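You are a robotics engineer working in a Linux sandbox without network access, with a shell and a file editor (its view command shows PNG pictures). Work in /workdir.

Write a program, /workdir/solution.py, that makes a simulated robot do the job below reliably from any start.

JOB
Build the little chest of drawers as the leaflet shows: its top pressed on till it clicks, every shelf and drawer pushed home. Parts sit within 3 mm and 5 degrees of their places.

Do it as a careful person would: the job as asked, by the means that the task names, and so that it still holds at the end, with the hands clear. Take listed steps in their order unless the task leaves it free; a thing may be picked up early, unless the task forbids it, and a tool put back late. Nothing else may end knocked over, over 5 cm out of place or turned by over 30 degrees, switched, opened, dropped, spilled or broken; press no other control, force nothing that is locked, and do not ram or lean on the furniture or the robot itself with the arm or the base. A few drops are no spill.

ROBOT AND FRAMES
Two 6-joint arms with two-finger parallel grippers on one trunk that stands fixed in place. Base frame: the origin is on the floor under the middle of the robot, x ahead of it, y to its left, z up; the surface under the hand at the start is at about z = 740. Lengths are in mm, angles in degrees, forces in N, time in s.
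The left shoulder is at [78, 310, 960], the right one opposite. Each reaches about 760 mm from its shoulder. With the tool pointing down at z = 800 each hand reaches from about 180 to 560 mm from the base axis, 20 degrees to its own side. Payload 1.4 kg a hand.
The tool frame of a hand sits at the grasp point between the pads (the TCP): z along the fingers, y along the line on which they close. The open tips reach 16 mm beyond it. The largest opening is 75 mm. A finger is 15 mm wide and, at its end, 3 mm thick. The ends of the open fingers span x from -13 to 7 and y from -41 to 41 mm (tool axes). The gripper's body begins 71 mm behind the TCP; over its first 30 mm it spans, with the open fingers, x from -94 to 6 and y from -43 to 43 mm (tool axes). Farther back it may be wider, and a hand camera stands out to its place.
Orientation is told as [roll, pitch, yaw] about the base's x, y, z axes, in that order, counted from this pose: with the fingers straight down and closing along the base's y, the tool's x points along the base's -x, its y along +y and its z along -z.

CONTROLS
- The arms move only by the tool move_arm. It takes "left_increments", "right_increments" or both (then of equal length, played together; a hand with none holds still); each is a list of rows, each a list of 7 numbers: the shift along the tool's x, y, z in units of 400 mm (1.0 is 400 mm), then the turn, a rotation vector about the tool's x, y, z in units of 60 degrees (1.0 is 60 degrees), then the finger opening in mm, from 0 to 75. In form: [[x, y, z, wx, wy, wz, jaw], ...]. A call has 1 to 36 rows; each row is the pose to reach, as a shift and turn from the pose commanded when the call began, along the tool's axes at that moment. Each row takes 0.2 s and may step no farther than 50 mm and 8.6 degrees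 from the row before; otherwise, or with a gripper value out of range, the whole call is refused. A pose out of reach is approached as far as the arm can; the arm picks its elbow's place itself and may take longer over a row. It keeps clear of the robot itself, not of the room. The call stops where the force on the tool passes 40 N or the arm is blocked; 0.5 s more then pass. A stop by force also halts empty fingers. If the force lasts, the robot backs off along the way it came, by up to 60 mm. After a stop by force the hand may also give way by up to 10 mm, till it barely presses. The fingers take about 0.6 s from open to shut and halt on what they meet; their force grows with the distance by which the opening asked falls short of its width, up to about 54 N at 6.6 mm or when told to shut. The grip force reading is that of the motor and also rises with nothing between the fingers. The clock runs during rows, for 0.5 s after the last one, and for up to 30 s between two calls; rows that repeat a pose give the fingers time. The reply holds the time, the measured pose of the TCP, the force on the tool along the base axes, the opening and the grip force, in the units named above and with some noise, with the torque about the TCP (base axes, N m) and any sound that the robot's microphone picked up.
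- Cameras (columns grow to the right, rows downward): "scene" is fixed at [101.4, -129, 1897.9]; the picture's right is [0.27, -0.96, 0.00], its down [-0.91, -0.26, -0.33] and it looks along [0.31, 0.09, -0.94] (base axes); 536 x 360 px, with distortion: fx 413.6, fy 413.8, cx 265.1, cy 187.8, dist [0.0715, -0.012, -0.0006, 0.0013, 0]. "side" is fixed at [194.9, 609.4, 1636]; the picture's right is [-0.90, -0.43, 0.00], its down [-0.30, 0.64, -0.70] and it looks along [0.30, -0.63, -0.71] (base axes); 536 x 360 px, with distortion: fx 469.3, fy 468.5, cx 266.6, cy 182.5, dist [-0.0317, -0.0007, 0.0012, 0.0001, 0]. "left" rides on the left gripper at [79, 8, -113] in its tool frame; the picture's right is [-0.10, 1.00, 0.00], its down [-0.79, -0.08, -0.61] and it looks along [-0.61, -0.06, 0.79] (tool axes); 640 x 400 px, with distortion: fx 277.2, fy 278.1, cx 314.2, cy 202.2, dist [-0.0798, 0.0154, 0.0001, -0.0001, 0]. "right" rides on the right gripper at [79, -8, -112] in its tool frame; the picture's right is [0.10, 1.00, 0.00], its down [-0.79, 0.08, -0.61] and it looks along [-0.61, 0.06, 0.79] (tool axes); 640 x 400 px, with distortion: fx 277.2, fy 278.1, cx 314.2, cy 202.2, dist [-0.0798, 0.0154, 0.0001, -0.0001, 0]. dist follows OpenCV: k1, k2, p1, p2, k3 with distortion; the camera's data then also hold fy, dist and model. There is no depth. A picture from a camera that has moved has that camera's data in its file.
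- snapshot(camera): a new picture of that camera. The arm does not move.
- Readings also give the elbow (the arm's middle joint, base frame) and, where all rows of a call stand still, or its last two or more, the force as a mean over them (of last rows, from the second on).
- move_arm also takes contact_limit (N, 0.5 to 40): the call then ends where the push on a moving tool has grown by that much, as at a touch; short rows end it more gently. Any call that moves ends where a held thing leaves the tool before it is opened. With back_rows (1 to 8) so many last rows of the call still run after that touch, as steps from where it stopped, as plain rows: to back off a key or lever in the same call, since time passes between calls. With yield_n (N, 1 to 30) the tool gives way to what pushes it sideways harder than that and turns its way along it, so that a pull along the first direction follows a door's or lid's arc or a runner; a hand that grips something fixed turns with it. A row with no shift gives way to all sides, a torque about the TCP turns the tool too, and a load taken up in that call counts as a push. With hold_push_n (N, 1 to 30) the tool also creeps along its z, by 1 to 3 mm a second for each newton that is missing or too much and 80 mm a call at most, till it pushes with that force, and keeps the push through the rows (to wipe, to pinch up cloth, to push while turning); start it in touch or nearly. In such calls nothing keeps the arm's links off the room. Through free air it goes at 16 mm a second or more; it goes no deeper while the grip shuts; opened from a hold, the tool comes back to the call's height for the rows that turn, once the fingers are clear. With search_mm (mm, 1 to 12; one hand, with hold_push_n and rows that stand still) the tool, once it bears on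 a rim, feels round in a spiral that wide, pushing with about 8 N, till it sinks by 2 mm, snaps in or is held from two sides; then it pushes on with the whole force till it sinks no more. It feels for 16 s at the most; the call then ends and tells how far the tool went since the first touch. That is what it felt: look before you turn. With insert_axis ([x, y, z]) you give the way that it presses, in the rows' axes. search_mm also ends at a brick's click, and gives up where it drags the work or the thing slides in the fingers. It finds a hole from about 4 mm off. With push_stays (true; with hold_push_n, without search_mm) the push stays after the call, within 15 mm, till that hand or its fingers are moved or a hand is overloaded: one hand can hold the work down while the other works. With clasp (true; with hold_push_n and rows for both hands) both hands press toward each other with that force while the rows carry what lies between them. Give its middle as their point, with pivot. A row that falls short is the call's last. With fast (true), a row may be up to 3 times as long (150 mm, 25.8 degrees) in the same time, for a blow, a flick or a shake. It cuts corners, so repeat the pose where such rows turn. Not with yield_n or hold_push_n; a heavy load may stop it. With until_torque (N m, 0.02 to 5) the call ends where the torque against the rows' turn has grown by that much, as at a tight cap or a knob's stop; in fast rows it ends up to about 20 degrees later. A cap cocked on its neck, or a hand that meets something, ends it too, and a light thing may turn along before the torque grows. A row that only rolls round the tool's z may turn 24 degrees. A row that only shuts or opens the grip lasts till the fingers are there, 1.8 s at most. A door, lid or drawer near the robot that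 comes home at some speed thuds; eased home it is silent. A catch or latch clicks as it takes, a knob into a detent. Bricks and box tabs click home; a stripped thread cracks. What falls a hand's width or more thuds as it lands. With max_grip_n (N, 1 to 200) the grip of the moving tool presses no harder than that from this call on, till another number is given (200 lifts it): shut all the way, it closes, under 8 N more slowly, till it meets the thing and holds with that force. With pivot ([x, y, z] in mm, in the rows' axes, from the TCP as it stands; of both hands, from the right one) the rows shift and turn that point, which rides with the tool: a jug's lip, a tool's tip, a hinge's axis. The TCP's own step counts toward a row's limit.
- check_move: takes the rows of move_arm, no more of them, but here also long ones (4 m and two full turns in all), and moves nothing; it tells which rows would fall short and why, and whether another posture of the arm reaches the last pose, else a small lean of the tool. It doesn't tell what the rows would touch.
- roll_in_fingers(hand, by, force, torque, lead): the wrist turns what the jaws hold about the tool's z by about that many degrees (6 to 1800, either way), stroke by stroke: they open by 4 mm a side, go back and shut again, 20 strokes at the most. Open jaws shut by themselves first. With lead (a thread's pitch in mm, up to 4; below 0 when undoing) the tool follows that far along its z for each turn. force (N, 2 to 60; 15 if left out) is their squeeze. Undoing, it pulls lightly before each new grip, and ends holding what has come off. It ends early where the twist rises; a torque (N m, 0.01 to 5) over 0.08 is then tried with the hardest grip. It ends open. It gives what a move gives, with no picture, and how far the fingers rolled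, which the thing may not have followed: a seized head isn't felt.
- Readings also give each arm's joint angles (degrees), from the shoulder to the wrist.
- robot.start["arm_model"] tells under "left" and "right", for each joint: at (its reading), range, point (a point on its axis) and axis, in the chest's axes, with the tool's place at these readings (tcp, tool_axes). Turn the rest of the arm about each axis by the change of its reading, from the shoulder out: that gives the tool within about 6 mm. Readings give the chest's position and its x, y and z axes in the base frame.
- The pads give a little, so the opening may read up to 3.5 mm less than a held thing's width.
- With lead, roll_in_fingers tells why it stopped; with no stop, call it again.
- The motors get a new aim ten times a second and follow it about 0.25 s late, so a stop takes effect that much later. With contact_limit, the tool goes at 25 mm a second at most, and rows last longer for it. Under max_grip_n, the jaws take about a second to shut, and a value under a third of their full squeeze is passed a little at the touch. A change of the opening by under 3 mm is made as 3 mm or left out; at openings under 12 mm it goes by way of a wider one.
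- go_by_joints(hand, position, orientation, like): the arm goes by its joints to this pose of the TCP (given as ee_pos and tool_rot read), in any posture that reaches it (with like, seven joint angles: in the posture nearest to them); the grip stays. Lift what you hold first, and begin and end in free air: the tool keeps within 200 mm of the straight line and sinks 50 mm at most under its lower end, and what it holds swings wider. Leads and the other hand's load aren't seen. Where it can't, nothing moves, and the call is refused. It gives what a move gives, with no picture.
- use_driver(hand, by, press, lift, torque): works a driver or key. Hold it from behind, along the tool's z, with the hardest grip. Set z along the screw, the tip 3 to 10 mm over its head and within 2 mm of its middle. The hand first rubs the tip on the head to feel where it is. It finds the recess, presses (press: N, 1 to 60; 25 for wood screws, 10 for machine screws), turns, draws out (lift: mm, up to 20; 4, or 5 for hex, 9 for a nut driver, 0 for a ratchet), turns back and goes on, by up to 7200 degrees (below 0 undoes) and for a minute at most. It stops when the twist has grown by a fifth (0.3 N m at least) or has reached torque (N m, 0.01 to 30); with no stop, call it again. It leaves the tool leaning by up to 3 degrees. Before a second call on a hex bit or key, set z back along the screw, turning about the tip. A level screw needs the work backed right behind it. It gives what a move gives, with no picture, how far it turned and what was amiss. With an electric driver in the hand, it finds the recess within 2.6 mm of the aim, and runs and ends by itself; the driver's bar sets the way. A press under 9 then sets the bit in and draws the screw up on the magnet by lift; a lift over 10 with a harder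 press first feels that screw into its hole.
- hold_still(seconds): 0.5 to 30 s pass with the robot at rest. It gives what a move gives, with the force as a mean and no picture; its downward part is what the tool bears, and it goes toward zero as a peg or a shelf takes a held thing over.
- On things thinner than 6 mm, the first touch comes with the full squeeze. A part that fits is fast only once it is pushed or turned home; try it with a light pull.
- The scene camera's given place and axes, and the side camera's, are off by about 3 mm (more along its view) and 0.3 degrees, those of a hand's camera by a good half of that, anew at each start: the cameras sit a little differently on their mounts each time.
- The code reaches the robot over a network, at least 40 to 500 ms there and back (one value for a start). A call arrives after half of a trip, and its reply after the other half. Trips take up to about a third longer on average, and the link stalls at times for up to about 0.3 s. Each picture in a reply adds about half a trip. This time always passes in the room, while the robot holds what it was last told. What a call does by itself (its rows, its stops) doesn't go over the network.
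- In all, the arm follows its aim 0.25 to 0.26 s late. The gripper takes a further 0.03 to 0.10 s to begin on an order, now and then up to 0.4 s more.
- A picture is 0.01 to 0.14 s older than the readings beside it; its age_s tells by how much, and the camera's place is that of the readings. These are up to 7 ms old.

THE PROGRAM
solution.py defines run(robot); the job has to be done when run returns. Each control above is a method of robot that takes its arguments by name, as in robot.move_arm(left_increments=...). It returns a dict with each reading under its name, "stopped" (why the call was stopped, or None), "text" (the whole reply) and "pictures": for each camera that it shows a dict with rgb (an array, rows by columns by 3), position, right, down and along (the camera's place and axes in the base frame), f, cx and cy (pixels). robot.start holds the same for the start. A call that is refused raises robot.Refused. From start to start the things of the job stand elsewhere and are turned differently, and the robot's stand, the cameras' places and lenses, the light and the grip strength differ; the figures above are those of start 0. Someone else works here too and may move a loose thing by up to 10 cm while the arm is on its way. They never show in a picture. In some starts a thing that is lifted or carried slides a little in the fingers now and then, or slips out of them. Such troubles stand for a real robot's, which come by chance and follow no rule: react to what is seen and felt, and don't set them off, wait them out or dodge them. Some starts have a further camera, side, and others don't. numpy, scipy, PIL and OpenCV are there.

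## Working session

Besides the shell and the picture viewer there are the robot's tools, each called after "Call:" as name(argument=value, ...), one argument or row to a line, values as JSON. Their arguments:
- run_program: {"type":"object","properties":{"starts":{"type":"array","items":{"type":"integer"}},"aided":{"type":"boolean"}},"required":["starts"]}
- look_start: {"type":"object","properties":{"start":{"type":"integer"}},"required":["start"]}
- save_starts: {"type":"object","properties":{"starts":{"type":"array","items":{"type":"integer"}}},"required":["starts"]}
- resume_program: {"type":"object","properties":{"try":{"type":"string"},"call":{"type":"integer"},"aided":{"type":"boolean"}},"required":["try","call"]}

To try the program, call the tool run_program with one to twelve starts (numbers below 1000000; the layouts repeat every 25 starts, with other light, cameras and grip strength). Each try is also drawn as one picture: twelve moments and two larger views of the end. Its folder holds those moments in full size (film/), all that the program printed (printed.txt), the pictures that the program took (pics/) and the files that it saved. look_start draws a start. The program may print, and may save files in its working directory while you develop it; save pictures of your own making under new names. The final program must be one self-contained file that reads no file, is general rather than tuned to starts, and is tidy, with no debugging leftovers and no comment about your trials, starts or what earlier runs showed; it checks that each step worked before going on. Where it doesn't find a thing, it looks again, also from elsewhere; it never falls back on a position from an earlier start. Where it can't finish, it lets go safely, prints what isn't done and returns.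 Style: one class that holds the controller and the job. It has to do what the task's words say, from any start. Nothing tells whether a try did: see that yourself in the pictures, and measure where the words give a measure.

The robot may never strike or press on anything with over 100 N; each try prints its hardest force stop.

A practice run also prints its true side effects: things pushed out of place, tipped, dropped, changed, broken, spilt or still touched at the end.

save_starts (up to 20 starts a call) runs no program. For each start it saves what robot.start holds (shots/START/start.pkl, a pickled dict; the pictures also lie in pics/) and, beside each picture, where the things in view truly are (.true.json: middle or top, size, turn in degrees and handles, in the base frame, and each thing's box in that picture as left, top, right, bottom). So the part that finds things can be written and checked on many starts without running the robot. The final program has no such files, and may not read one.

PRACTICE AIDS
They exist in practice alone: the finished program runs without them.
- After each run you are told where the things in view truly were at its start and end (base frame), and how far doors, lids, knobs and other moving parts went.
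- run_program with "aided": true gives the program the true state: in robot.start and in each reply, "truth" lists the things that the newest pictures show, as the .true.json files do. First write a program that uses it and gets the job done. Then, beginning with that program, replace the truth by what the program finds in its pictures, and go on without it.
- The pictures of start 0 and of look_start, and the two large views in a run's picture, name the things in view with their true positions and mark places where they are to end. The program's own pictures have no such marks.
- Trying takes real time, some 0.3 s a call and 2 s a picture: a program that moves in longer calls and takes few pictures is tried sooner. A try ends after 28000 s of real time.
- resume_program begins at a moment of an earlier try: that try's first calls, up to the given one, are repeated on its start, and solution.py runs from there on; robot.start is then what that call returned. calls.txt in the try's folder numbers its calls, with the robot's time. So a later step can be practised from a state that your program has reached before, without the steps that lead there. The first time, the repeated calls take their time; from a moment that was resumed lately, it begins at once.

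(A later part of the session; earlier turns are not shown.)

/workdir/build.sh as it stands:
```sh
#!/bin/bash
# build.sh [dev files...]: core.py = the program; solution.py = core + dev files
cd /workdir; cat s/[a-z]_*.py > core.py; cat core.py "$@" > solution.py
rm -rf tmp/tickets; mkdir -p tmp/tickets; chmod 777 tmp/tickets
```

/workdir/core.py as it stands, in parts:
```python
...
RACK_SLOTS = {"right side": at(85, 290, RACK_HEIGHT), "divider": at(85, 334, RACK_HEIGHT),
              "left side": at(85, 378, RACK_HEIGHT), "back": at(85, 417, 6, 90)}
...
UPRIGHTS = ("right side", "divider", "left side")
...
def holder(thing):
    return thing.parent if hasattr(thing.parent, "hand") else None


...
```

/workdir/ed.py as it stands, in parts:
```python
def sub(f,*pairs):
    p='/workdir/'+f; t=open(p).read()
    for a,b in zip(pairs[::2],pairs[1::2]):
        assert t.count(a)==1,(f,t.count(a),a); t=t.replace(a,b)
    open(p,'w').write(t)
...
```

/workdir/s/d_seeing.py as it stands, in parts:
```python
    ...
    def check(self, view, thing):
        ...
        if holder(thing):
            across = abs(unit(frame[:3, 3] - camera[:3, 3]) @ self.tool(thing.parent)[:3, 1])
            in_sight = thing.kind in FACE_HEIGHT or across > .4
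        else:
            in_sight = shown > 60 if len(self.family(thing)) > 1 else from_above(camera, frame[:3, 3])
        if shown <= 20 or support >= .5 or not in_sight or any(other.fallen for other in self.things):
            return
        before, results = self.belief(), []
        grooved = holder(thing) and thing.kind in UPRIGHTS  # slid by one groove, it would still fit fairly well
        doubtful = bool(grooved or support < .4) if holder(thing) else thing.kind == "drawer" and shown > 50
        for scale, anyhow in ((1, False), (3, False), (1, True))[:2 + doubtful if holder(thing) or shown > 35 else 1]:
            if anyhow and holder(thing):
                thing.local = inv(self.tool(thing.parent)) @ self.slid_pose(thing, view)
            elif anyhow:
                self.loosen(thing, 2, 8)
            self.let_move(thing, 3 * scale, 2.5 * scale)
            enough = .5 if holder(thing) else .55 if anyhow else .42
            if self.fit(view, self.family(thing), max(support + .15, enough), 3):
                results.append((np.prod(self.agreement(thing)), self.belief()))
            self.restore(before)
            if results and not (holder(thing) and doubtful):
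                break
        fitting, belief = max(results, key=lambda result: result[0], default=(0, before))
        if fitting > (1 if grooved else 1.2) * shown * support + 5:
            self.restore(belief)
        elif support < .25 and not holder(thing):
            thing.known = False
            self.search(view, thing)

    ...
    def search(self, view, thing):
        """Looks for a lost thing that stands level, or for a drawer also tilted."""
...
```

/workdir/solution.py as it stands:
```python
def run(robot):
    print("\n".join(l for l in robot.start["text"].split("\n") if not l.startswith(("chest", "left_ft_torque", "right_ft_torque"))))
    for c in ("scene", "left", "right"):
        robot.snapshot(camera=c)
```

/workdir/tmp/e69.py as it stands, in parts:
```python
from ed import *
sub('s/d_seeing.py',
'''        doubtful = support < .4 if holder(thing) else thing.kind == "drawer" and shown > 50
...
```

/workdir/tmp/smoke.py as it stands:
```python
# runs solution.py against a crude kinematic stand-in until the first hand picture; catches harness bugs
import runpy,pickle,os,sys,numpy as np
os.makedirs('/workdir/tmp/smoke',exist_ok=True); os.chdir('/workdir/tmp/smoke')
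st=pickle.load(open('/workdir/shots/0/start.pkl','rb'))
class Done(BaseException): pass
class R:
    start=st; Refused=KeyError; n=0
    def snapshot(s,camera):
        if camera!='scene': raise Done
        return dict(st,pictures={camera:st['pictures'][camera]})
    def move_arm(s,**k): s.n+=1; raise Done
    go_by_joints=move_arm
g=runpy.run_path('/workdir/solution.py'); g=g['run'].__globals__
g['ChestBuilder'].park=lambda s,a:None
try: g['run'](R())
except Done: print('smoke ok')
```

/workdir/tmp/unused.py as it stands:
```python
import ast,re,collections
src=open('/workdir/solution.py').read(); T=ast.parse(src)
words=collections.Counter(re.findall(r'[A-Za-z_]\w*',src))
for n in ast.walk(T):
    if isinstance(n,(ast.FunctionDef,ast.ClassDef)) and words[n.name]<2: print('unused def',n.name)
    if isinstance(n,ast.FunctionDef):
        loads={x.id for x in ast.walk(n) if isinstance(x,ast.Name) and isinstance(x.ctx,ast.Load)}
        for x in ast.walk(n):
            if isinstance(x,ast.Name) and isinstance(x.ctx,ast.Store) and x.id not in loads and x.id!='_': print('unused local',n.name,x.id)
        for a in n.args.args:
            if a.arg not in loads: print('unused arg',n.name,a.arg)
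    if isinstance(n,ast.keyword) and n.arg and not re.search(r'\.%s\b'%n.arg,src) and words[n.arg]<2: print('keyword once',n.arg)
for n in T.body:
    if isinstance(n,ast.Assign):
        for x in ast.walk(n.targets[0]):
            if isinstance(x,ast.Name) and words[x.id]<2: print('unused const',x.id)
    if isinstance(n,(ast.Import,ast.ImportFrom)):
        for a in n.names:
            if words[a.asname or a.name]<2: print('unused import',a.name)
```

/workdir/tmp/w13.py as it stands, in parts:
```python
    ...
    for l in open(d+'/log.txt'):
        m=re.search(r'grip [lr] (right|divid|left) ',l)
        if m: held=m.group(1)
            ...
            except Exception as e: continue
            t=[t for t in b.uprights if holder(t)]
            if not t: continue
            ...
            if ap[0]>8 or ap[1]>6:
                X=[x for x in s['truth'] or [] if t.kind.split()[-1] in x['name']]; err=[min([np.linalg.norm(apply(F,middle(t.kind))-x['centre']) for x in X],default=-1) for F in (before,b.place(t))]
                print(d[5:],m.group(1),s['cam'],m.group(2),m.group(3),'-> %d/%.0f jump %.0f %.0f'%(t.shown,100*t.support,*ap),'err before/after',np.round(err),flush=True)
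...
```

```bash
cd /workdir && sed -n '/    def send/,/    def get_in_step/p' s/c_arms.py
```

```text
    def send(self, arm, commands):
        """Plays joint commands as rows of tool poses."""
        poses, last = [], arm.commanded
        for goal in forward(arm, np.array(commands))[0]:
            distance, angle = apart(last, goal)
            count = int(max(distance / 46, angle / 7.5)) + 1
            poses += [between(last, goal, k / count) for k in range(1, count + 1)]
            last = goal
        for first in range(0, len(poses), 36):
            steps = [inv(arm.commanded) @ goal for goal in poses[first:first + 36]]
            rows = [np.r_[s[:3, 3] / 400, rotvec(s[:3, :3]) / DEG / 60, arm.jaw].tolist() for s in steps]
            try:
                reply = self.robot.move_arm(**{arm.hand + "_increments": rows})
            except self.robot.Refused as refusal:
                raise RuntimeError(f"a move of the {arm.hand} arm was refused") from refusal
            arm.commanded = poses[first:first + 36][-1]
            self.take(arm, reply)
            self.heard += "".join(line for line in reply["text"].splitlines() if line.startswith("heard"))
            short = "out of reach" in reply["text"]
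            halted = reply["stopped"] or (short and apart(arm.commanded, read_pose(reply, arm.hand))[0] > 15)
            for reset in self.arms if reply["stopped"] else [arm] * short:
                reset.command, reset.commanded = reset.joints.copy(), forward(reset, reset.joints)[0]
                reset.in_step = False
            for each in self.arms:
                gone = each.gap < 1.2 or (each is arm and "left the tool" in str(reply["stopped"]))
                if each.load and (gone or abs(each.gap - each.width) > 2.5):
                    self.lose(each)
            if halted:
                raise RuntimeError(f"the {arm.hand} arm was stopped")
            if short:
                return
        arm.command = np.array(commands[-1])

    def lose(self, arm):
        """A thing has left its grip. It may have fallen, or be caught in the fingers in some other way."""
        thing, slid = arm.load, arm.gap > 1.2 and abs(arm.gap - arm.width) < 1.5
        if slid and thing.kind not in FACE_HEIGHT:
            raise RuntimeError(f"the {thing.kind} has slid in the fingers")
        arm.width = arm.gap
        thing.known, thing.fallen = False, True
        if arm.gap < 1.2:
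            arm.load = None
            self.put(thing, None, self.place(thing), 0, 0)
        raise RuntimeError(f"the {thing.kind} slipped")

    def get_in_step(self, arm):
```

Call:
resume_program(
  try="053_start2306",
  call=161,
)

```text
start 2306: the program ran to its end; ended at 366 s after 3 calls; force stops 0; side effects: chest left is still touched; picture: runs/056_start2306/film.png
truly, at the start (base frame, mm): chest side middle [556.0, 278.0, 833.0], turned -90.0 degrees; chest divider middle [550.0, 234.0, 833.0], turned -90.0 degrees; chest side middle [556.0, 190.0, 833.0], turned -90.0 degrees; chest back panel middle [550.0, 317.0, 820.0], turned 0.0 degrees; chest shelf middle [375.0, 300.0, 761.0], turned -90.0 degrees; chest shelf middle [375.0, 214.0, 761.0], turned -90.0 degrees; chest shelf middle [375.0, 128.0, 761.0], turned -90.0 degrees; chest shelf middle [375.0, 42.0, 761.0], turned -90.0 degrees; blue screw drawer middle [373.0, -495.0, 768.0], turned -66.0 degrees; blue screw drawer middle [542.0, -260.0, 768.0], turned -90.0 degrees; yellow screw drawer middle [371.0, -150.0, 768.0], turned -80.0 degrees; yellow screw drawer middle [578.0, -454.0, 768.0], turned 125.0 degrees; red screw drawer middle [543.0, -345.0, 768.0], turned -90.0 degrees; red screw drawer middle [390.0, -302.0, 768.0], turned 50.0 degrees; chest top middle [545.0, 77.0, 771.0], turned 0.0 degrees; hinge box middle [360.0, -735.0, 748.0], turned -6.0 degrees
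truly, at the end (base frame, mm): chest side middle [336.0, -36.0, 911.0], turned -18.0 degrees; chest divider middle [528.0, -71.0, 835.0], turned -139.0 degrees; chest side middle [482.0, -118.0, 835.0], turned -140.0 degrees; chest back panel middle [550.0, 317.0, 820.0], turned 0.0 degrees; chest shelf middle [375.0, 300.0, 761.0], turned -90.0 degrees; chest shelf middle [375.0, 214.0, 761.0], turned -90.0 degrees; chest shelf middle [375.0, 128.0, 761.0], turned -90.0 degrees; chest shelf middle [375.0, 42.0, 761.0], turned -90.0 degrees; blue screw drawer middle [373.0, -495.0, 768.0], turned -66.0 degrees; blue screw drawer middle [543.0, -260.0, 768.0], turned -90.0 degrees; yellow screw drawer middle [370.0, -150.0, 768.0], turned -79.0 degrees; yellow screw drawer middle [578.0, -454.0, 768.0], turned 125.0 degrees; red screw drawer middle [543.0, -345.0, 768.0], turned -90.0 degrees; red screw drawer middle [390.0, -302.0, 768.0], turned 50.0 degrees; chest top middle [374.0, 171.0, 786.0], turned 0.0 degrees; chest parts board middle [465.0, -100.0, 755.0], turned -90.0 degrees
clock: 365.2
left_ee_pos: [341.5, 18.2, 956.7]
left_tool_rot: [-20.8, 45.5, 56.1]
left_ft_force: [1.8, -2.0, -1.9]
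left_mean force: [1.38, -0.84, -1.51]
left_finger_gap: 11.6
left_grip_force: 50.4
left_joint angles: [22.9, 14.8, 0.0, 115.0, 31.5, 43.8, 95.8]
left_elbow: [141.0, 266.1, 1215.1]
right_ee_pos: [279.9, -66.2, 929.8]
right_tool_rot: [-11.4, -15.4, 73.0]
right_ft_force: [-4.6, 1.7, 0.8]
right_mean force: [-3.95, 1.01, 0.27]
right_finger_gap: 35.6
right_grip_force: 0.1
right_joint angles: [52.2, 3.8, 0.0, 112.5, 45.4, 95.4, -20.1]
right_elbow: [83.0, -270.1, 1223.0]
right hand out of reach, approached as far as the arm can: row 1 (row 1: the arm can't take that pose from this posture; short by 0.0 mm and 4.0 degrees)
right joints allow a turn about the tool's z of: [140.0, -100.0]
```

```bash
cd /workdir && cat runs/0[2-5]*/printed.txt runs/0[2-5]*/log.txt 2>/dev/null | grep -o -E "the [a-z ]{3,11} has slid" | sort | uniq -c; cat > tmp/e70.py <<'EOF'
from ed import *
sub('s/d_seeing.py',
'''        grooved = holder(thing) and thing.kind in UPRIGHTS  # slid by one groove, it would still fit fairly well
        doubtful = bool(grooved or support < .4) if''','''        held_panel = bool(holder(thing)) and thing.kind in RACK_SLOTS  # it may fit fairly well though it has slid
        doubtful = held_panel or support < .4 if''',
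'(1 if grooved else 1.2)','(1 if held_panel else 1.2)')
EOF
PYTHONPATH=$PYTHONPATH:. python tmp/e70.py && ./build.sh && sed -e 's/(right|divid|left) /(back) /' -e 's/for t in b.uprights if/for t in [b.back] if/' -e "s/t.kind.split()\[-1\] in x/'back' in x/" tmp/w13.py > tmp/w14.py && (timeout 560 python tmp/w14.py 0 > tmp/o1 2>&1 & timeout 560 python tmp/w14.py 1 > tmp/o2 2>&1; wait); cat tmp/o1 tmp/o2 | cut -c1-160 | tail -n 30
```

```text
     10 the back has slid
      8 the divider has slid
     21 the drawer has slid
      5 the left side has slid
      4 the right side has slid
21 looks
35 looks
```

```bash
cd /workdir && grep -l "back has slid" runs/*/log.txt runs/*/printed.txt; for f in $(grep -l "back has slid" runs/0[3-5]*/log.txt); do grep -B3 "back has slid" $f | grep -E "SLID|look" | sed -E 's/ (board|shelf[0-3]|[byr][01]|plint|top|right|divid|left):[0-9]+\/[0-9]+//g' | cut -c1-110 | sed "s|^|${f:5:14} |"; done | head -20; python - <<'EOF'
import re,glob,numpy as np
v={'l':[],'r':[]}
for f in glob.glob('runs/0[3-5]*/log.txt'):
    cur=None
    for l in open(f):
        m=re.search(r'grip ([lr]) back w 6 1 ',l)
        if m: cur='wait'; hand=m.group(1)
        elif 'TROUBLE' in l or 'DROP' in l: cur=None
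        elif cur=='wait' and re.search(r'jaw '+hand+' 0 ',l): cur='held'; n=0
        elif cur=='held' and re.search(r' look '+'lr'[hand=='l'],l):
            n+=1
            if hand=='r' and n==1: continue
            m=re.search(r' back:(\d+)/(\d+)',l)
            v[hand].append((int(m.group(1)),int(m.group(2))) if m else (0,0)); cur=None
for h,x in v.items(): x=np.array(x); print(h,len(x),'shown',np.percentile(x[:,0],[0,5,50,95]),'support',np.percentile(x[:,1],[0,1,5,10,25,50,95]))
EOF
```

```text
runs/029_start2051/log.txt
runs/034_start2158/log.txt
runs/046_start2262/log.txt
runs/046_start2267/log.txt
runs/046_start2270/log.txt
runs/051_start2278/log.txt
runs/052_start2294/log.txt
runs/046_start2262/printed.txt
runs/046_start2267/printed.txt
runs/046_start2270/printed.txt
034_start2158/ [181] SLID? back 17.6 2.0 1s
034_start2158/ [181] look r  cam moved 1.1 0.13 back:59/71 lost: 1.3s
046_start2262/ [172] SLID? back 71.8 7.9 1s
046_start2262/ [172] look r  cam moved 0.7 0.16 back:40/87 lost:top 2.2s
046_start2267/ [207] SLID? back 74.3 5.8 1s
046_start2267/ [207] look r  cam moved 0.7 0.06 back:42/90 lost:top 2.0s
046_start2270/ [197] SLID? back 71.5 2.7 1s
046_start2270/ [197] look r  cam moved 1.1 0.27 back:41/90 lost:top 2.1s
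051_start2278/ [197] SLID? back 31.0 12.5 1s
051_start2278/ [197] look r  cam moved 1.4 0.16 back:59/74 lost: 1.4s
052_start2294/ [268] SLID? back 37.6 17.5 1s
052_start2294/ [268] look r  cam moved 0.9 0.25 back:56/76 lost: 1.7s
l 75 shown [51.  52.  54.  55.3] support [68.   69.48 72.7  76.   78.   80.   84.3 ]
r 80 shown [33.   35.95 40.   45.  ] support [51.   54.16 60.85 67.   75.75 84.5  96.  ]
```

```bash
cd /workdir && cp -r s s_057; ./build.sh; python tmp/smoke.py; python tmp/unused.py; awk 'length>120' solution.py; wc solution.py; md5sum solution.py final_052.py; diff solution.py final_052.py
```

```text
smoke ok
unused def __init__
unused arg tool self
unused arg solve self
unused arg work_with self
unused arg joint_path self
unused arg unhidden self
unused arg climb self
unused arg moving_points self
unused arg arm_balls self
keyword once return_index
keyword once borderMode
keyword once divide
keyword once invalid
keyword once order
keyword once orientation
keyword once like
keyword once p
keyword once indices
keyword once return_predecessors
  2320  15193 127346 solution.py
aebfdb36eda0016c1fbfe93b3847068f  solution.py
cc0eb69dc8472491f41e87eca4658ae9  final_052.py
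1188,1189c1188
<         held_panel = bool(holder(thing)) and thing.kind in RACK_SLOTS  # it may fit fairly well though it has slid
<         doubtful = held_panel or support < .4 if holder(thing) else thing.kind == "drawer" and shown > 50
---
>         doubtful = support < .4 if holder(thing) else thing.kind == "drawer" and shown > 50
1200c1199
<             if results and not (holder(thing) and doubtful):
---
>             if results and (support >= .4 or not holder(thing)):
1203c1202
<         if fitting > (1 if held_panel else 1.2) * shown * support + 5:
---
>         if fitting > 1.2 * shown * support + 5:
```

Call:
run_program(
  starts=[2312,2313,2314,2315,2316,2317,2318,2319,2320,2321,2322,2323],
  aided=false,
)

```text
start 2312: the program ran to its end; ended at 388 s after 128 calls; force stops 0; side effects: none; picture: runs/057_start2312/film.png
truly, at the start (base frame, mm): chest side middle [556.0, 178.0, 833.0], turned -90.0 degrees; chest divider middle [550.0, 134.0, 833.0], turned -90.0 degrees; chest side middle [556.0, 90.0, 833.0], turned -90.0 degrees; chest back panel middle [550.0, 217.0, 820.0], turned 0.0 degrees; chest shelf middle [375.0, 200.0, 761.0], turned -90.0 degrees; chest shelf middle [375.0, 114.0, 761.0], turned -90.0 degrees; chest shelf middle [375.0, 28.0, 761.0], turned -90.0 degrees; chest shelf middle [375.0, -58.0, 761.0], turned -90.0 degrees; blue screw drawer middle [344.0, -581.0, 768.0], turned 76.0 degrees; blue screw drawer middle [542.0, -360.0, 768.0], turned -90.0 degrees; yellow screw drawer middle [339.0, -188.0, 768.0], turned 42.0 degrees; yellow screw drawer middle [551.0, -605.0, 768.0], turned -106.0 degrees; red screw drawer middle [543.0, -445.0, 768.0], turned -90.0 degrees; red screw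 drawer middle [320.0, -386.0, 768.0], turned 31.0 degrees; chest top middle [556.0, -30.0, 771.0], turned -170.0 degrees; hinge box middle [360.0, -835.0, 748.0], turned -6.0 degrees
truly, at the end (base frame, mm): chest side middle [556.0, 178.0, 833.0], turned -90.0 degrees; chest divider middle [550.0, 138.0, 833.0], turned -90.0 degrees; chest side middle [514.0, 64.0, 780.0], turned 1.0 degrees; chest back panel middle [550.0, 217.0, 820.0], turned 0.0 degrees; chest shelf middle [375.0, 200.0, 761.0], turned -90.0 degrees; chest shelf middle [375.0, 114.0, 761.0], turned -90.0 degrees; chest shelf middle [375.0, 28.0, 761.0], turned -90.0 degrees; chest shelf middle [375.0, -58.0, 761.0], turned -90.0 degrees; blue screw drawer middle [344.0, -581.0, 768.0], turned 76.0 degrees; blue screw drawer middle [542.0, -360.0, 768.0], turned -90.0 degrees; yellow screw drawer middle [339.0, -188.0, 768.0], turned 43.0 degrees; yellow screw drawer middle [551.0, -605.0, 768.0], turned -106.0 degrees; red screw drawer middle [542.0, -445.0, 768.0], turned -90.0 degrees; red screw drawer middle [320.0, -386.0, 768.0], turned 31.0 degrees; chest top middle [371.0, 74.0, 786.0], turned -179.0 degrees
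While trying to stand the right side, the right side slipped.
While trying to stand the right side, the right side is not to be found.
While trying to stand the right side, no hand can get at the right side.
While trying to stand the right side, no hand can get at the right side.
While trying to stand the right side, no hand can get at the right side.
While trying to stand the right side, no hand can get at the right side.
While trying to stand the right side, no hand can get at the right side.
While trying to stand the right side, no hand can get at the right side.
Not done: stand the right side, and all that follows.

start 2313: the program ran to its end; ended at 1827 s after 852 calls; force stops 0; side effects: none; picture: runs/057_start2313/film.png
truly, at the start (base frame, mm): chest side middle [556.0, 178.0, 833.0], turned -90.0 degrees; chest divider middle [550.0, 134.0, 833.0], turned -90.0 degrees; chest side middle [556.0, 90.0, 833.0], turned -90.0 degrees; chest back panel middle [550.0, 217.0, 820.0], turned 0.0 degrees; chest shelf middle [375.0, 200.0, 761.0], turned -90.0 degrees; chest shelf middle [375.0, 114.0, 761.0], turned -90.0 degrees; chest shelf middle [375.0, 28.0, 761.0], turned -90.0 degrees; chest shelf middle [375.0, -58.0, 761.0], turned -90.0 degrees; blue screw drawer middle [323.0, -558.0, 768.0], turned -141.0 degrees; blue screw drawer middle [542.0, -360.0, 768.0], turned -90.0 degrees; yellow screw drawer middle [353.0, -193.0, 768.0], turned 49.0 degrees; yellow screw drawer middle [554.0, -606.0, 768.0], turned -21.0 degrees; red screw drawer middle [543.0, -445.0, 768.0], turned -90.0 degrees; red screw drawer middle [383.0, -445.0, 768.0], turned -90.0 degrees; chest top middle [545.0, -23.0, 771.0], turned 0.0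 degrees; hinge box middle [360.0, -835.0, 748.0], turned -6.0 degrees
truly, at the end (base frame, mm): chest side middle [584.0, -110.0, 835.0], turned -136.0 degrees; chest divider middle [532.0, -152.0, 835.0], turned -136.0 degrees; chest side middle [489.0, -202.0, 835.0], turned -136.0 degrees; chest back panel middle [576.0, -196.0, 838.0], turned -136.0 degrees; chest shelf middle [556.0, -129.0, 861.0], turned -135.0 degrees; chest shelf middle [510.0, -175.0, 861.0], turned -136.0 degrees; chest shelf middle [556.0, -129.0, 815.0], turned -136.0 degrees; chest shelf middle [510.0, -175.0, 815.0], turned -136.0 degrees; blue screw drawer middle [552.0, -124.0, 792.0], turned -136.0 degrees; blue screw drawer middle [504.0, -171.0, 792.0], turned -136.0 degrees; yellow screw drawer middle [551.0, -124.0, 837.0], turned -135.0 degrees; yellow screw drawer middle [504.0, -171.0, 837.0], turned -136.0 degrees; red screw drawer middle [552.0, -124.0, 883.0], turned -136.0 degrees; red screw drawer middle [504.0, -171.0, 883.0], turned -136.0 degrees; chest top middle [532.0, -151.0, 926.0], turned 44.0 degrees
While trying to stand the right side, the right side has slid in the fingers.
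While trying to slide a wood shelf in, the shelf slipped.

start 2314: the program ran to its end; ended at 1975 s after 890 calls; force stops 1, the hardest at 40 N; side effects: none; picture: runs/057_start2314/film.png
truly, at the start (base frame, mm): chest side middle [556.0, 178.0, 833.0], turned -90.0 degrees; chest divider middle [550.0, 134.0, 833.0], turned -90.0 degrees; chest side middle [556.0, 90.0, 833.0], turned -90.0 degrees; chest back panel middle [550.0, 217.0, 820.0], turned 0.0 degrees; chest shelf middle [375.0, 200.0, 761.0], turned -90.0 degrees; chest shelf middle [375.0, 114.0, 761.0], turned -90.0 degrees; chest shelf middle [375.0, 28.0, 761.0], turned -90.0 degrees; chest shelf middle [375.0, -58.0, 761.0], turned -90.0 degrees; blue screw drawer middle [389.0, -576.0, 768.0], turned -69.0 degrees; blue screw drawer middle [355.0, -179.0, 768.0], turned -6.0 degrees; yellow screw drawer middle [364.0, -337.0, 768.0], turned 170.0 degrees; yellow screw drawer middle [542.0, -560.0, 768.0], turned -36.0 degrees; red screw drawer middle [556.0, -363.0, 768.0], turned 61.0 degrees; red screw drawer middle [383.0, -445.0, 768.0], turned -90.0 degrees; chest top middle [545.0, -23.0, 771.0], turned 0.0 degrees; chest parts board middle [465.0, -200.0, 755.0], turned -90.0 degrees
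truly, at the end (base frame, mm): chest side middle [577.0, -95.0, 835.0], turned -129.0 degrees; chest divider middle [531.0, -142.0, 835.0], turned -129.0 degrees; chest side middle [494.0, -197.0, 835.0], turned -129.0 degrees; chest back panel middle [580.0, -181.0, 838.0], turned -129.0 degrees; chest shelf middle [552.0, -117.0, 861.0], turned -129.0 degrees; chest shelf middle [511.0, -168.0, 861.0], turned -129.0 degrees; chest shelf middle [552.0, -117.0, 815.0], turned -129.0 degrees; chest shelf middle [511.0, -168.0, 815.0], turned -129.0 degrees; blue screw drawer middle [505.0, -165.0, 792.0], turned -129.0 degrees; blue screw drawer middle [547.0, -113.0, 792.0], turned -129.0 degrees; yellow screw drawer middle [547.0, -113.0, 837.0], turned -129.0 degrees; yellow screw drawer middle [505.0, -165.0, 837.0], turned -129.0 degrees; red screw drawer middle [505.0, -165.0, 883.0], turned -129.0 degrees; red screw drawer middle [547.0, -114.0, 883.0], turned -129.0 degrees; chest top middle [531.0, -142.0, 926.0], turned 51.0 degrees
While trying to slide a wood shelf in, the left arm was stopped.
While trying to slide a yellow drawer in, the drawer has slid in the fingers.
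While trying to slide a red drawer in, the drawer slipped.
While trying to slide a red drawer in, the drawer has slid in the fingers.

start 2315: the program ran to its end; ended at 2005 s after 872 calls; force stops 0; side effects: none; picture: runs/057_start2315/film.png
truly, at the start (base frame, mm): chest side middle [556.0, 178.0, 833.0], turned -90.0 degrees; chest divider middle [550.0, 134.0, 833.0], turned -90.0 degrees; chest side middle [556.0, 90.0, 833.0], turned -90.0 degrees; chest back panel middle [550.0, 217.0, 820.0], turned 0.0 degrees; chest shelf middle [375.0, 200.0, 761.0], turned -90.0 degrees; chest shelf middle [375.0, 114.0, 761.0], turned -90.0 degrees; chest shelf middle [375.0, 28.0, 761.0], turned -90.0 degrees; chest shelf middle [375.0, -58.0, 761.0], turned -90.0 degrees; blue screw drawer middle [380.0, -626.0, 768.0], turned -91.0 degrees; blue screw drawer middle [542.0, -360.0, 768.0], turned -90.0 degrees; yellow screw drawer middle [346.0, -199.0, 768.0], turned -42.0 degrees; yellow screw drawer middle [618.0, -600.0, 768.0], turned 26.0 degrees; red screw drawer middle [543.0, -445.0, 768.0], turned -90.0 degrees; red screw drawer middle [337.0, -388.0, 768.0], turned 64.0 degrees; chest top middle [545.0, -23.0, 771.0], turned 0.0 degrees; chest parts board middle [465.0, -200.0, 755.0], turned -90.0 degrees
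truly, at the end (base frame, mm): chest side middle [598.0, -122.0, 835.0], turned -135.0 degrees; chest divider middle [547.0, -164.0, 835.0], turned -135.0 degrees; chest side middle [504.0, -215.0, 835.0], turned -135.0 degrees; chest back panel middle [591.0, -209.0, 838.0], turned -135.0 degrees; chest shelf middle [571.0, -142.0, 861.0], turned -135.0 degrees; chest shelf middle [524.0, -189.0, 861.0], turned -135.0 degrees; chest shelf middle [570.0, -142.0, 815.0], turned -135.0 degrees; chest shelf middle [524.0, -188.0, 815.0], turned -135.0 degrees; blue screw drawer middle [566.0, -136.0, 792.0], turned -135.0 degrees; blue screw drawer middle [519.0, -184.0, 792.0], turned -135.0 degrees; yellow screw drawer middle [519.0, -184.0, 837.0], turned -135.0 degrees; yellow screw drawer middle [566.0, -137.0, 837.0], turned -135.0 degrees; red screw drawer middle [519.0, -184.0, 883.0], turned -135.0 degrees; red screw drawer middle [567.0, -137.0, 883.0], turned -135.0 degrees; chest top middle [547.0, -164.0, 926.0], turned 45.0 degrees

start 2316: the program ran to its end; ended at 1816 s after 825 calls; force stops 0; side effects: none; picture: runs/057_start2316/film.png
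truly, at the start (base frame, mm): chest side middle [556.0, 228.0, 833.0], turned -90.0 degrees; chest divider middle [550.0, 184.0, 833.0], turned -90.0 degrees; chest side middle [556.0, 140.0, 833.0], turned -90.0 degrees; chest back panel middle [550.0, 267.0, 820.0], turned 0.0 degrees; chest shelf middle [375.0, 250.0, 761.0], turned -90.0 degrees; chest shelf middle [375.0, 164.0, 761.0], turned -90.0 degrees; chest shelf middle [375.0, 78.0, 761.0], turned -90.0 degrees; chest shelf middle [375.0, -8.0, 761.0], turned -90.0 degrees; blue screw drawer middle [332.0, -493.0, 768.0], turned -69.0 degrees; blue screw drawer middle [542.0, -310.0, 768.0], turned -90.0 degrees; yellow screw drawer middle [336.0, -170.0, 768.0], turned -114.0 degrees; yellow screw drawer middle [564.0, -546.0, 768.0], turned 167.0 degrees; red screw drawer middle [543.0, -395.0, 768.0], turned -90.0 degrees; red screw drawer middle [395.0, -323.0, 768.0], turned 57.0 degrees; chest top middle [545.0, 27.0, 771.0], turned 0.0 degrees; chest plinth middle [530.0, -160.0, 761.0], turned -90.0 degrees
truly, at the end (base frame, mm): chest side middle [582.0, -111.0, 835.0], turned -139.0 degrees; chest divider middle [529.0, -150.0, 835.0], turned -139.0 degrees; chest side middle [483.0, -199.0, 835.0], turned -139.0 degrees; chest back panel middle [570.0, -197.0, 838.0], turned -139.0 degrees; chest shelf middle [554.0, -130.0, 861.0], turned -139.0 degrees; chest shelf middle [505.0, -173.0, 861.0], turned -139.0 degrees; chest shelf middle [554.0, -130.0, 815.0], turned -139.0 degrees; chest shelf middle [505.0, -173.0, 815.0], turned -139.0 degrees; blue screw drawer middle [500.0, -167.0, 792.0], turned -139.0 degrees; blue screw drawer middle [550.0, -124.0, 792.0], turned -139.0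 degrees; yellow screw drawer middle [500.0, -168.0, 837.0], turned -139.0 degrees; yellow screw drawer middle [550.0, -124.0, 837.0], turned -139.0 degrees; red screw drawer middle [550.0, -124.0, 883.0], turned -139.0 degrees; red screw drawer middle [501.0, -168.0, 883.0], turned -139.0 degrees; chest top middle [529.0, -150.0, 926.0], turned 41.0 degrees

start 2317: the program ran to its end; ended at 2099 s after 828 calls; force stops 0; side effects: none; picture: runs/057_start2317/film.png
truly, at the start (base frame, mm): chest side middle [556.0, 178.0, 833.0], turned -90.0 degrees; chest divider middle [550.0, 134.0, 833.0], turned -90.0 degrees; chest side middle [556.0, 90.0, 833.0], turned -90.0 degrees; chest back panel middle [550.0, 217.0, 820.0], turned 0.0 degrees; chest shelf middle [375.0, 200.0, 761.0], turned -90.0 degrees; chest shelf middle [375.0, 114.0, 761.0], turned -90.0 degrees; chest shelf middle [375.0, 28.0, 761.0], turned -90.0 degrees; chest shelf middle [375.0, -58.0, 761.0], turned -90.0 degrees; blue screw drawer middle [570.0, -529.0, 768.0], turned -94.0 degrees; blue screw drawer middle [520.0, -403.0, 768.0], turned -31.0 degrees; yellow screw drawer middle [373.0, -190.0, 768.0], turned 39.0 degrees; yellow screw drawer middle [389.0, -619.0, 768.0], turned 76.0 degrees; red screw drawer middle [374.0, -364.0, 768.0], turned 93.0 degrees; red screw drawer middle [383.0, -445.0, 768.0], turned -90.0 degrees; chest top middle [545.0, -23.0, 771.0], turned 0.0 degrees; chest parts board middle [465.0, -200.0, 755.0], turned -90.0 degrees
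truly, at the end (base frame, mm): chest side middle [580.0, -110.0, 835.0], turned -134.0 degrees; chest divider middle [530.0, -153.0, 835.0], turned -134.0 degrees; chest side middle [488.0, -205.0, 835.0], turned -134.0 degrees; chest back panel middle [575.0, -197.0, 838.0], turned -134.0 degrees; chest shelf middle [553.0, -130.0, 861.0], turned -134.0 degrees; chest shelf middle [507.0, -177.0, 861.0], turned -134.0 degrees; chest shelf middle [553.0, -130.0, 815.0], turned -134.0 degrees; chest shelf middle [508.0, -178.0, 815.0], turned -134.0 degrees; blue screw drawer middle [548.0, -126.0, 792.0], turned -134.0 degrees; blue screw drawer middle [502.0, -174.0, 792.0], turned -134.0 degrees; yellow screw drawer middle [548.0, -126.0, 837.0], turned -134.0 degrees; yellow screw drawer middle [502.0, -173.0, 837.0], turned -134.0 degrees; red screw drawer middle [502.0, -174.0, 883.0], turned -134.0 degrees; red screw drawer middle [549.0, -126.0, 883.0], turned -134.0 degrees; chest top middle [529.0, -153.0, 926.0], turned 46.0 degrees
While trying to slide a blue drawer in, the drawer is not where it was.

start 2318: the program ran to its end; ended at 1901 s after 897 calls; force stops 0; side effects: none; picture: runs/057_start2318/film.png
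truly, at the start (base frame, mm): chest side middle [506.0, 328.0, 833.0], turned -90.0 degrees; chest divider middle [500.0, 284.0, 833.0], turned -90.0 degrees; chest side middle [506.0, 240.0, 833.0], turned -90.0 degrees; chest back panel middle [500.0, 367.0, 820.0], turned 0.0 degrees; chest shelf middle [325.0, 350.0, 761.0], turned -90.0 degrees; chest shelf middle [325.0, 264.0, 761.0], turned -90.0 degrees; chest shelf middle [325.0, 178.0, 761.0], turned -90.0 degrees; chest shelf middle [325.0, 92.0, 761.0], turned -90.0 degrees; blue screw drawer middle [341.0, -430.0, 768.0], turned 9.0 degrees; blue screw drawer middle [493.0, -210.0, 768.0], turned -90.0 degrees; yellow screw drawer middle [278.0, -188.0, 768.0], turned 146.0 degrees; yellow screw drawer middle [538.0, -417.0, 768.0], turned 17.0 degrees; red screw drawer middle [493.0, -295.0, 768.0], turned -90.0 degrees; red screw drawer middle [238.0, -366.0, 766.0], turned -4.0 degrees; chest top middle [495.0, 127.0, 771.0], turned 0.0 degrees; hinge box middle [310.0, -685.0, 748.0], turned -6.0 degrees
truly, at the end (base frame, mm): chest side middle [557.0, -20.0, 835.0], turned -135.0 degrees; chest divider middle [506.0, -63.0, 835.0], turned -135.0 degrees; chest side middle [464.0, -114.0, 835.0], turned -135.0 degrees; chest back panel middle [550.0, -107.0, 838.0], turned -135.0 degrees; chest shelf middle [530.0, -40.0, 861.0], turned -135.0 degrees; chest shelf middle [484.0, -87.0, 861.0], turned -134.0 degrees; chest shelf middle [530.0, -40.0, 815.0], turned -135.0 degrees; chest shelf middle [484.0, -87.0, 815.0], turned -135.0 degrees; blue screw drawer middle [525.0, -34.0, 792.0], turned -135.0 degrees; blue screw drawer middle [479.0, -81.0, 792.0], turned -135.0 degrees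; yellow screw drawer middle [525.0, -35.0, 837.0], turned -135.0 degrees; yellow screw drawer middle [479.0, -82.0, 837.0], turned -135.0 degrees; red screw drawer middle [526.0, -35.0, 883.0], turned -135.0 degrees; red screw drawer middle [479.0, -82.0, 883.0], turned -135.0 degrees; chest top middle [506.0, -62.0, 926.0], turned 46.0 degrees; hinge box middle [310.0, -685.0, 748.0], turned -6.0 degrees
While trying to stand the right side, the right side has slid in the fingers.
While trying to slide a wood shelf in, the shelf slipped.

start 2319: the program ran to its end; ended at 2052 s after 840 calls; force stops 0; side effects: none; picture: runs/057_start2319/film.png
truly, at the start (base frame, mm): chest side middle [506.0, 278.0, 833.0], turned -90.0 degrees; chest divider middle [500.0, 234.0, 833.0], turned -90.0 degrees; chest side middle [506.0, 190.0, 833.0], turned -90.0 degrees; chest back panel middle [500.0, 317.0, 820.0], turned 0.0 degrees; chest shelf middle [325.0, 300.0, 761.0], turned -90.0 degrees; chest shelf middle [325.0, 214.0, 761.0], turned -90.0 degrees; chest shelf middle [325.0, 128.0, 761.0], turned -90.0 degrees; chest shelf middle [325.0, 42.0, 761.0], turned -90.0 degrees; blue screw drawer middle [288.0, -147.0, 768.0], turned -172.0 degrees; blue screw drawer middle [480.0, -249.0, 768.0], turned -78.0 degrees; yellow screw drawer middle [332.0, -260.0, 768.0], turned -90.0 degrees; yellow screw drawer middle [496.0, -455.0, 768.0], turned -157.0 degrees; red screw drawer middle [349.0, -506.0, 768.0], turned -9.0 degrees; red screw drawer middle [354.0, -363.0, 768.0], turned -68.0 degrees; chest top middle [495.0, 77.0, 771.0], turned 0.0 degrees; hinge box middle [310.0, -735.0, 748.0], turned -6.0 degrees
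truly, at the end (base frame, mm): chest side middle [547.0, -53.0, 835.0], turned -135.0 degrees; chest divider middle [496.0, -96.0, 835.0], turned -135.0 degrees; chest side middle [454.0, -146.0, 835.0], turned -135.0 degrees; chest back panel middle [541.0, -139.0, 838.0], turned -135.0 degrees; chest shelf middle [519.0, -72.0, 861.0], turned -135.0 degrees; chest shelf middle [473.0, -119.0, 861.0], turned -135.0 degrees; chest shelf middle [520.0, -72.0, 815.0], turned -135.0 degrees; chest shelf middle [473.0, -119.0, 815.0], turned -135.0 degrees; blue screw drawer middle [468.0, -115.0, 792.0], turned -135.0 degrees; blue screw drawer middle [515.0, -67.0, 792.0], turned -135.0 degrees; yellow screw drawer middle [515.0, -67.0, 837.0], turned -135.0 degrees; yellow screw drawer middle [468.0, -115.0, 837.0], turned -135.0 degrees; red screw drawer middle [515.0, -68.0, 883.0], turned -135.0 degrees; red screw drawer middle [468.0, -115.0, 883.0], turned -135.0 degrees; chest top middle [496.0, -95.0, 926.0], turned 46.0 degrees; hinge box middle [310.0, -735.0, 748.0], turned -6.0 degrees

start 2320: the program ran to its end; ended at 2040 s after 869 calls; force stops 0; side effects: none; picture: runs/057_start2320/film.png
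truly, at the start (base frame, mm): chest side middle [556.0, 178.0, 833.0], turned -90.0 degrees; chest divider middle [550.0, 134.0, 833.0], turned -90.0 degrees; chest side middle [556.0, 90.0, 833.0], turned -90.0 degrees; chest back panel middle [550.0, 217.0, 820.0], turned 0.0 degrees; chest shelf middle [375.0, 200.0, 761.0], turned -90.0 degrees; chest shelf middle [375.0, 114.0, 761.0], turned -90.0 degrees; chest shelf middle [375.0, 28.0, 761.0], turned -90.0 degrees; chest shelf middle [375.0, -58.0, 761.0], turned -90.0 degrees; blue screw drawer middle [384.0, -563.0, 768.0], turned -23.0 degrees; blue screw drawer middle [350.0, -291.0, 768.0], turned -159.0 degrees; yellow screw drawer middle [349.0, -150.0, 768.0], turned 103.0 degrees; yellow screw drawer middle [560.0, -579.0, 768.0], turned 73.0 degrees; red screw drawer middle [581.0, -410.0, 768.0], turned -107.0 degrees; red screw drawer middle [383.0, -445.0, 768.0], turned -90.0 degrees; chest top middle [545.0, -23.0, 771.0], turned 0.0 degrees; chest parts board middle [465.0, -200.0, 755.0], turned -90.0 degrees
truly, at the end (base frame, mm): chest side middle [587.0, -124.0, 835.0], turned -140.0 degrees; chest divider middle [532.0, -162.0, 835.0], turned -140.0 degrees; chest side middle [486.0, -208.0, 835.0], turned -140.0 degrees; chest back panel middle [573.0, -209.0, 838.0], turned -140.0 degrees; chest shelf middle [559.0, -141.0, 861.0], turned -140.0 degrees; chest shelf middle [508.0, -184.0, 861.0], turned -140.0 degrees; chest shelf middle [558.0, -142.0, 815.0], turned -140.0 degrees; chest shelf middle [508.0, -183.0, 815.0], turned -140.0 degrees; blue screw drawer middle [554.0, -136.0, 792.0], turned -140.0 degrees; blue screw drawer middle [504.0, -178.0, 792.0], turned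 -140.0 degrees; yellow screw drawer middle [554.0, -135.0, 837.0], turned -140.0 degrees; yellow screw drawer middle [503.0, -178.0, 837.0], turned -140.0 degrees; red screw drawer middle [504.0, -178.0, 883.0], turned -140.0 degrees; red screw drawer middle [555.0, -136.0, 883.0], turned -140.0 degrees; chest top middle [532.0, -161.0, 926.0], turned 40.0 degrees

start 2321: the program ran to its end; ended at 2075 s after 876 calls; force stops 0; side effects: none; picture: runs/057_start2321/film.png
truly, at the start (base frame, mm): chest side middle [506.0, 278.0, 833.0], turned -90.0 degrees; chest divider middle [500.0, 234.0, 833.0], turned -90.0 degrees; chest side middle [506.0, 190.0, 833.0], turned -90.0 degrees; chest back panel middle [500.0, 317.0, 820.0], turned 0.0 degrees; chest shelf middle [325.0, 300.0, 761.0], turned -90.0 degrees; chest shelf middle [325.0, 214.0, 761.0], turned -90.0 degrees; chest shelf middle [325.0, 128.0, 761.0], turned -90.0 degrees; chest shelf middle [325.0, 42.0, 761.0], turned -90.0 degrees; blue screw drawer middle [267.0, -489.0, 768.0], turned 158.0 degrees; blue screw drawer middle [492.0, -260.0, 768.0], turned -90.0 degrees; yellow screw drawer middle [300.0, -264.0, 768.0], turned -176.0 degrees; yellow screw drawer middle [511.0, -458.0, 768.0], turned -95.0 degrees; red screw drawer middle [493.0, -345.0, 768.0], turned -90.0 degrees; red screw drawer middle [376.0, -441.0, 768.0], turned 3.0 degrees; chest top middle [495.0, 77.0, 771.0], turned 0.0 degrees; chest parts board middle [415.0, -100.0, 755.0], turned -90.0 degrees
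truly, at the end (base frame, mm): chest side middle [531.0, -52.0, 835.0], turned -133.0 degrees; chest divider middle [481.0, -96.0, 835.0], turned -133.0 degrees; chest side middle [441.0, -148.0, 835.0], turned -133.0 degrees; chest back panel middle [527.0, -139.0, 838.0], turned -133.0 degrees; chest shelf middle [505.0, -72.0, 861.0], turned -133.0 degrees; chest shelf middle [460.0, -120.0, 861.0], turned -133.0 degrees; chest shelf middle [505.0, -73.0, 815.0], turned -133.0 degrees; chest shelf middle [460.0, -121.0, 815.0], turned -133.0 degrees; blue screw drawer middle [500.0, -68.0, 792.0], turned -133.0 degrees; blue screw drawer middle [454.0, -117.0, 792.0], turned -133.0 degrees; yellow screw drawer middle [500.0, -67.0, 837.0], turned -133.0 degrees; yellow screw drawer middle [454.0, -117.0, 837.0], turned -133.0 degrees; red screw drawer middle [500.0, -68.0, 883.0], turned -133.0 degrees; red screw drawer middle [454.0, -117.0, 883.0], turned -133.0 degrees; chest top middle [481.0, -96.0, 926.0], turned 47.0 degrees; hinge box middle [310.0, -735.0, 748.0], turned -6.0 degrees
While trying to press the top on, the top slipped.
While trying to slide a yellow drawer in, the drawer slipped.

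start 2322: the program ran to its end; ended at 1629 s after 781 calls; force stops 0; side effects: none; picture: runs/057_start2322/film.png
truly, at the start (base frame, mm): chest side middle [556.0, 178.0, 833.0], turned -90.0 degrees; chest divider middle [550.0, 134.0, 833.0], turned -90.0 degrees; chest side middle [556.0, 90.0, 833.0], turned -90.0 degrees; chest back panel middle [550.0, 217.0, 820.0], turned 0.0 degrees; chest shelf middle [375.0, 200.0, 761.0], turned -90.0 degrees; chest shelf middle [375.0, 114.0, 761.0], turned -90.0 degrees; chest shelf middle [375.0, 28.0, 761.0], turned -90.0 degrees; chest shelf middle [375.0, -58.0, 761.0], turned -90.0 degrees; blue screw drawer middle [331.0, -560.0, 768.0], turned 126.0 degrees; blue screw drawer middle [348.0, -137.0, 768.0], turned 93.0 degrees; yellow screw drawer middle [324.0, -271.0, 768.0], turned 22.0 degrees; yellow screw drawer middle [535.0, -620.0, 768.0], turned 156.0 degrees; red screw drawer middle [565.0, -479.0, 768.0], turned 109.0 degrees; red screw drawer middle [383.0, -445.0, 768.0], turned -90.0 degrees; chest top middle [545.0, -23.0, 771.0], turned 0.0 degrees; chest parts board middle [465.0, -200.0, 755.0], turned -90.0 degrees
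truly, at the end (base frame, mm): chest side middle [584.0, -112.0, 835.0], turned -134.0 degrees; chest divider middle [534.0, -156.0, 835.0], turned -134.0 degrees; chest side middle [492.0, -208.0, 835.0], turned -134.0 degrees; chest back panel middle [579.0, -199.0, 838.0], turned -134.0 degrees; chest shelf middle [557.0, -133.0, 861.0], turned -134.0 degrees; chest shelf middle [512.0, -180.0, 861.0], turned -134.0 degrees; chest shelf middle [557.0, -133.0, 815.0], turned -134.0 degrees; chest shelf middle [512.0, -180.0, 815.0], turned -134.0 degrees; blue screw drawer middle [553.0, -128.0, 792.0], turned -134.0 degrees; blue screw drawer middle [506.0, -176.0, 792.0], turned -134.0 degrees; yellow screw drawer middle [506.0, -176.0, 837.0], turned -134.0 degrees; yellow screw drawer middle [553.0, -128.0, 837.0], turned -134.0 degrees; red screw drawer middle [553.0, -128.0, 883.0], turned -134.0 degrees; red screw drawer middle [506.0, -176.0, 883.0], turned -134.0 degrees; chest top middle [534.0, -156.0, 926.0], turned 46.0 degrees

start 2323: the program ran to its end; ended at 1901 s after 835 calls; force stops 0; side effects: none; picture: runs/057_start2323/film.png
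truly, at the start (base frame, mm): chest side middle [556.0, 178.0, 833.0], turned -90.0 degrees; chest divider middle [550.0, 134.0, 833.0], turned -90.0 degrees; chest side middle [556.0, 90.0, 833.0], turned -90.0 degrees; chest back panel middle [550.0, 217.0, 820.0], turned 0.0 degrees; chest shelf middle [375.0, 200.0, 761.0], turned -90.0 degrees; chest shelf middle [375.0, 114.0, 761.0], turned -90.0 degrees; chest shelf middle [375.0, 28.0, 761.0], turned -90.0 degrees; chest shelf middle [375.0, -58.0, 761.0], turned -90.0 degrees; blue screw drawer middle [383.0, -530.0, 768.0], turned -90.0 degrees; blue screw drawer middle [542.0, -360.0, 768.0], turned -90.0 degrees; yellow screw drawer middle [313.0, -180.0, 768.0], turned -5.0 degrees; yellow screw drawer middle [564.0, -526.0, 768.0], turned -91.0 degrees; red screw drawer middle [458.0, -607.0, 768.0], turned 86.0 degrees; red screw drawer middle [379.0, -425.0, 768.0], turned 44.0 degrees; chest top middle [545.0, -23.0, 771.0], turned 0.0 degrees; chest parts board middle [465.0, -200.0, 755.0], turned -90.0 degrees
truly, at the end (base frame, mm): chest side middle [590.0, -115.0, 835.0], turned -137.0 degrees; chest divider middle [537.0, -156.0, 835.0], turned -137.0 degrees; chest side middle [494.0, -206.0, 835.0], turned -137.0 degrees; chest back panel middle [581.0, -201.0, 838.0], turned -137.0 degrees; chest shelf middle [562.0, -135.0, 861.0], turned -137.0 degrees; chest shelf middle [515.0, -180.0, 861.0], turned -137.0 degrees; chest shelf middle [562.0, -134.0, 815.0], turned -137.0 degrees; chest shelf middle [514.0, -179.0, 815.0], turned -137.0 degrees; blue screw drawer middle [557.0, -129.0, 792.0], turned -136.0 degrees; blue screw drawer middle [509.0, -175.0, 792.0], turned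 -136.0 degrees; yellow screw drawer middle [557.0, -129.0, 837.0], turned -136.0 degrees; yellow screw drawer middle [509.0, -175.0, 837.0], turned -137.0 degrees; red screw drawer middle [558.0, -129.0, 883.0], turned -137.0 degrees; red screw drawer middle [509.0, -175.0, 883.0], turned -137.0 degrees; chest top middle [537.0, -156.0, 926.0], turned 44.0 degrees
```

```bash
cd /workdir && md5sum solution.py && cp solution.py final_057.py && ls runs/057_start2312 && cat runs/057_start2312/printed.txt && tail -50 runs/057_start2312/calls.txt | cut -c1-220; ls runs/057_start2312/pics | tail -30
```

```text
aebfdb36eda0016c1fbfe93b3847068f  solution.py
calls.txt
film
film.png
pics
printed.txt
solution.py
While trying to stand the right side, the right side slipped.
While trying to stand the right side, the right side is not to be found.
While trying to stand the right side, no hand can get at the right side.
While trying to stand the right side, no hand can get at the right side.
While trying to stand the right side, no hand can get at the right side.
While trying to stand the right side, no hand can get at the right side.
While trying to stand the right side, no hand can get at the right side.
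While trying to stand the right side, no hand can get at the right side.
Not done: stand the right side, and all that follows.
79 199.9 s move_arm
80 200.0 s snapshot
81 205.3 s move_arm
82 222.2 s move_arm
83 222.4 s snapshot
84 225.1 s move_arm
85 225.2 s snapshot
86 231.9 s move_arm
87 236.7 s move_arm
88 236.9 s snapshot
89 242.1 s move_arm
90 247.4 s move_arm
91 247.6 s snapshot
92 256.3 s move_arm
93 261.0 s move_arm
94 261.2 s snapshot
95 266.3 s move_arm
96 271.7 s move_arm
97 271.9 s snapshot
98 278.2 s move_arm
99 283.0 s move_arm
100 283.2 s snapshot
101 288.4 s move_arm
102 293.7 s move_arm
103 293.9 s snapshot
104 300.3 s move_arm
105 305.1 s move_arm
106 305.3 s snapshot
107 310.5 s move_arm
108 315.9 s move_arm
109 316.1 s snapshot
110 322.6 s move_arm
111 327.3 s move_arm
112 327.5 s snapshot
113 332.6 s move_arm
114 338.0 s move_arm
115 338.2 s snapshot
116 344.5 s move_arm
117 349.2 s move_arm
118 349.4 s snapshot
119 354.6 s move_arm
120 359.9 s move_arm
121 360.1 s snapshot
122 366.4 s move_arm
123 371.2 s move_arm
124 371.3 s snapshot
125 376.5 s move_arm
126 381.9 s move_arm
127 382.1 s snapshot
128 387.8 s move_arm
109_left.json
109_left.png
113_left.json
113_left.png
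116_right.json
116_right.png
120_left.json
120_left.png
124_right.json
124_right.png
127_left.json
127_left.png
131_right.json
131_right.png
135_left.json
135_left.png
138_right.json
138_right.png
142_left.json
142_left.png
145_right.json
145_right.png
149_left.json
149_left.png
152_right.json
152_right.png
156_left.json
156_left.png
159_right.json
159_right.png
```

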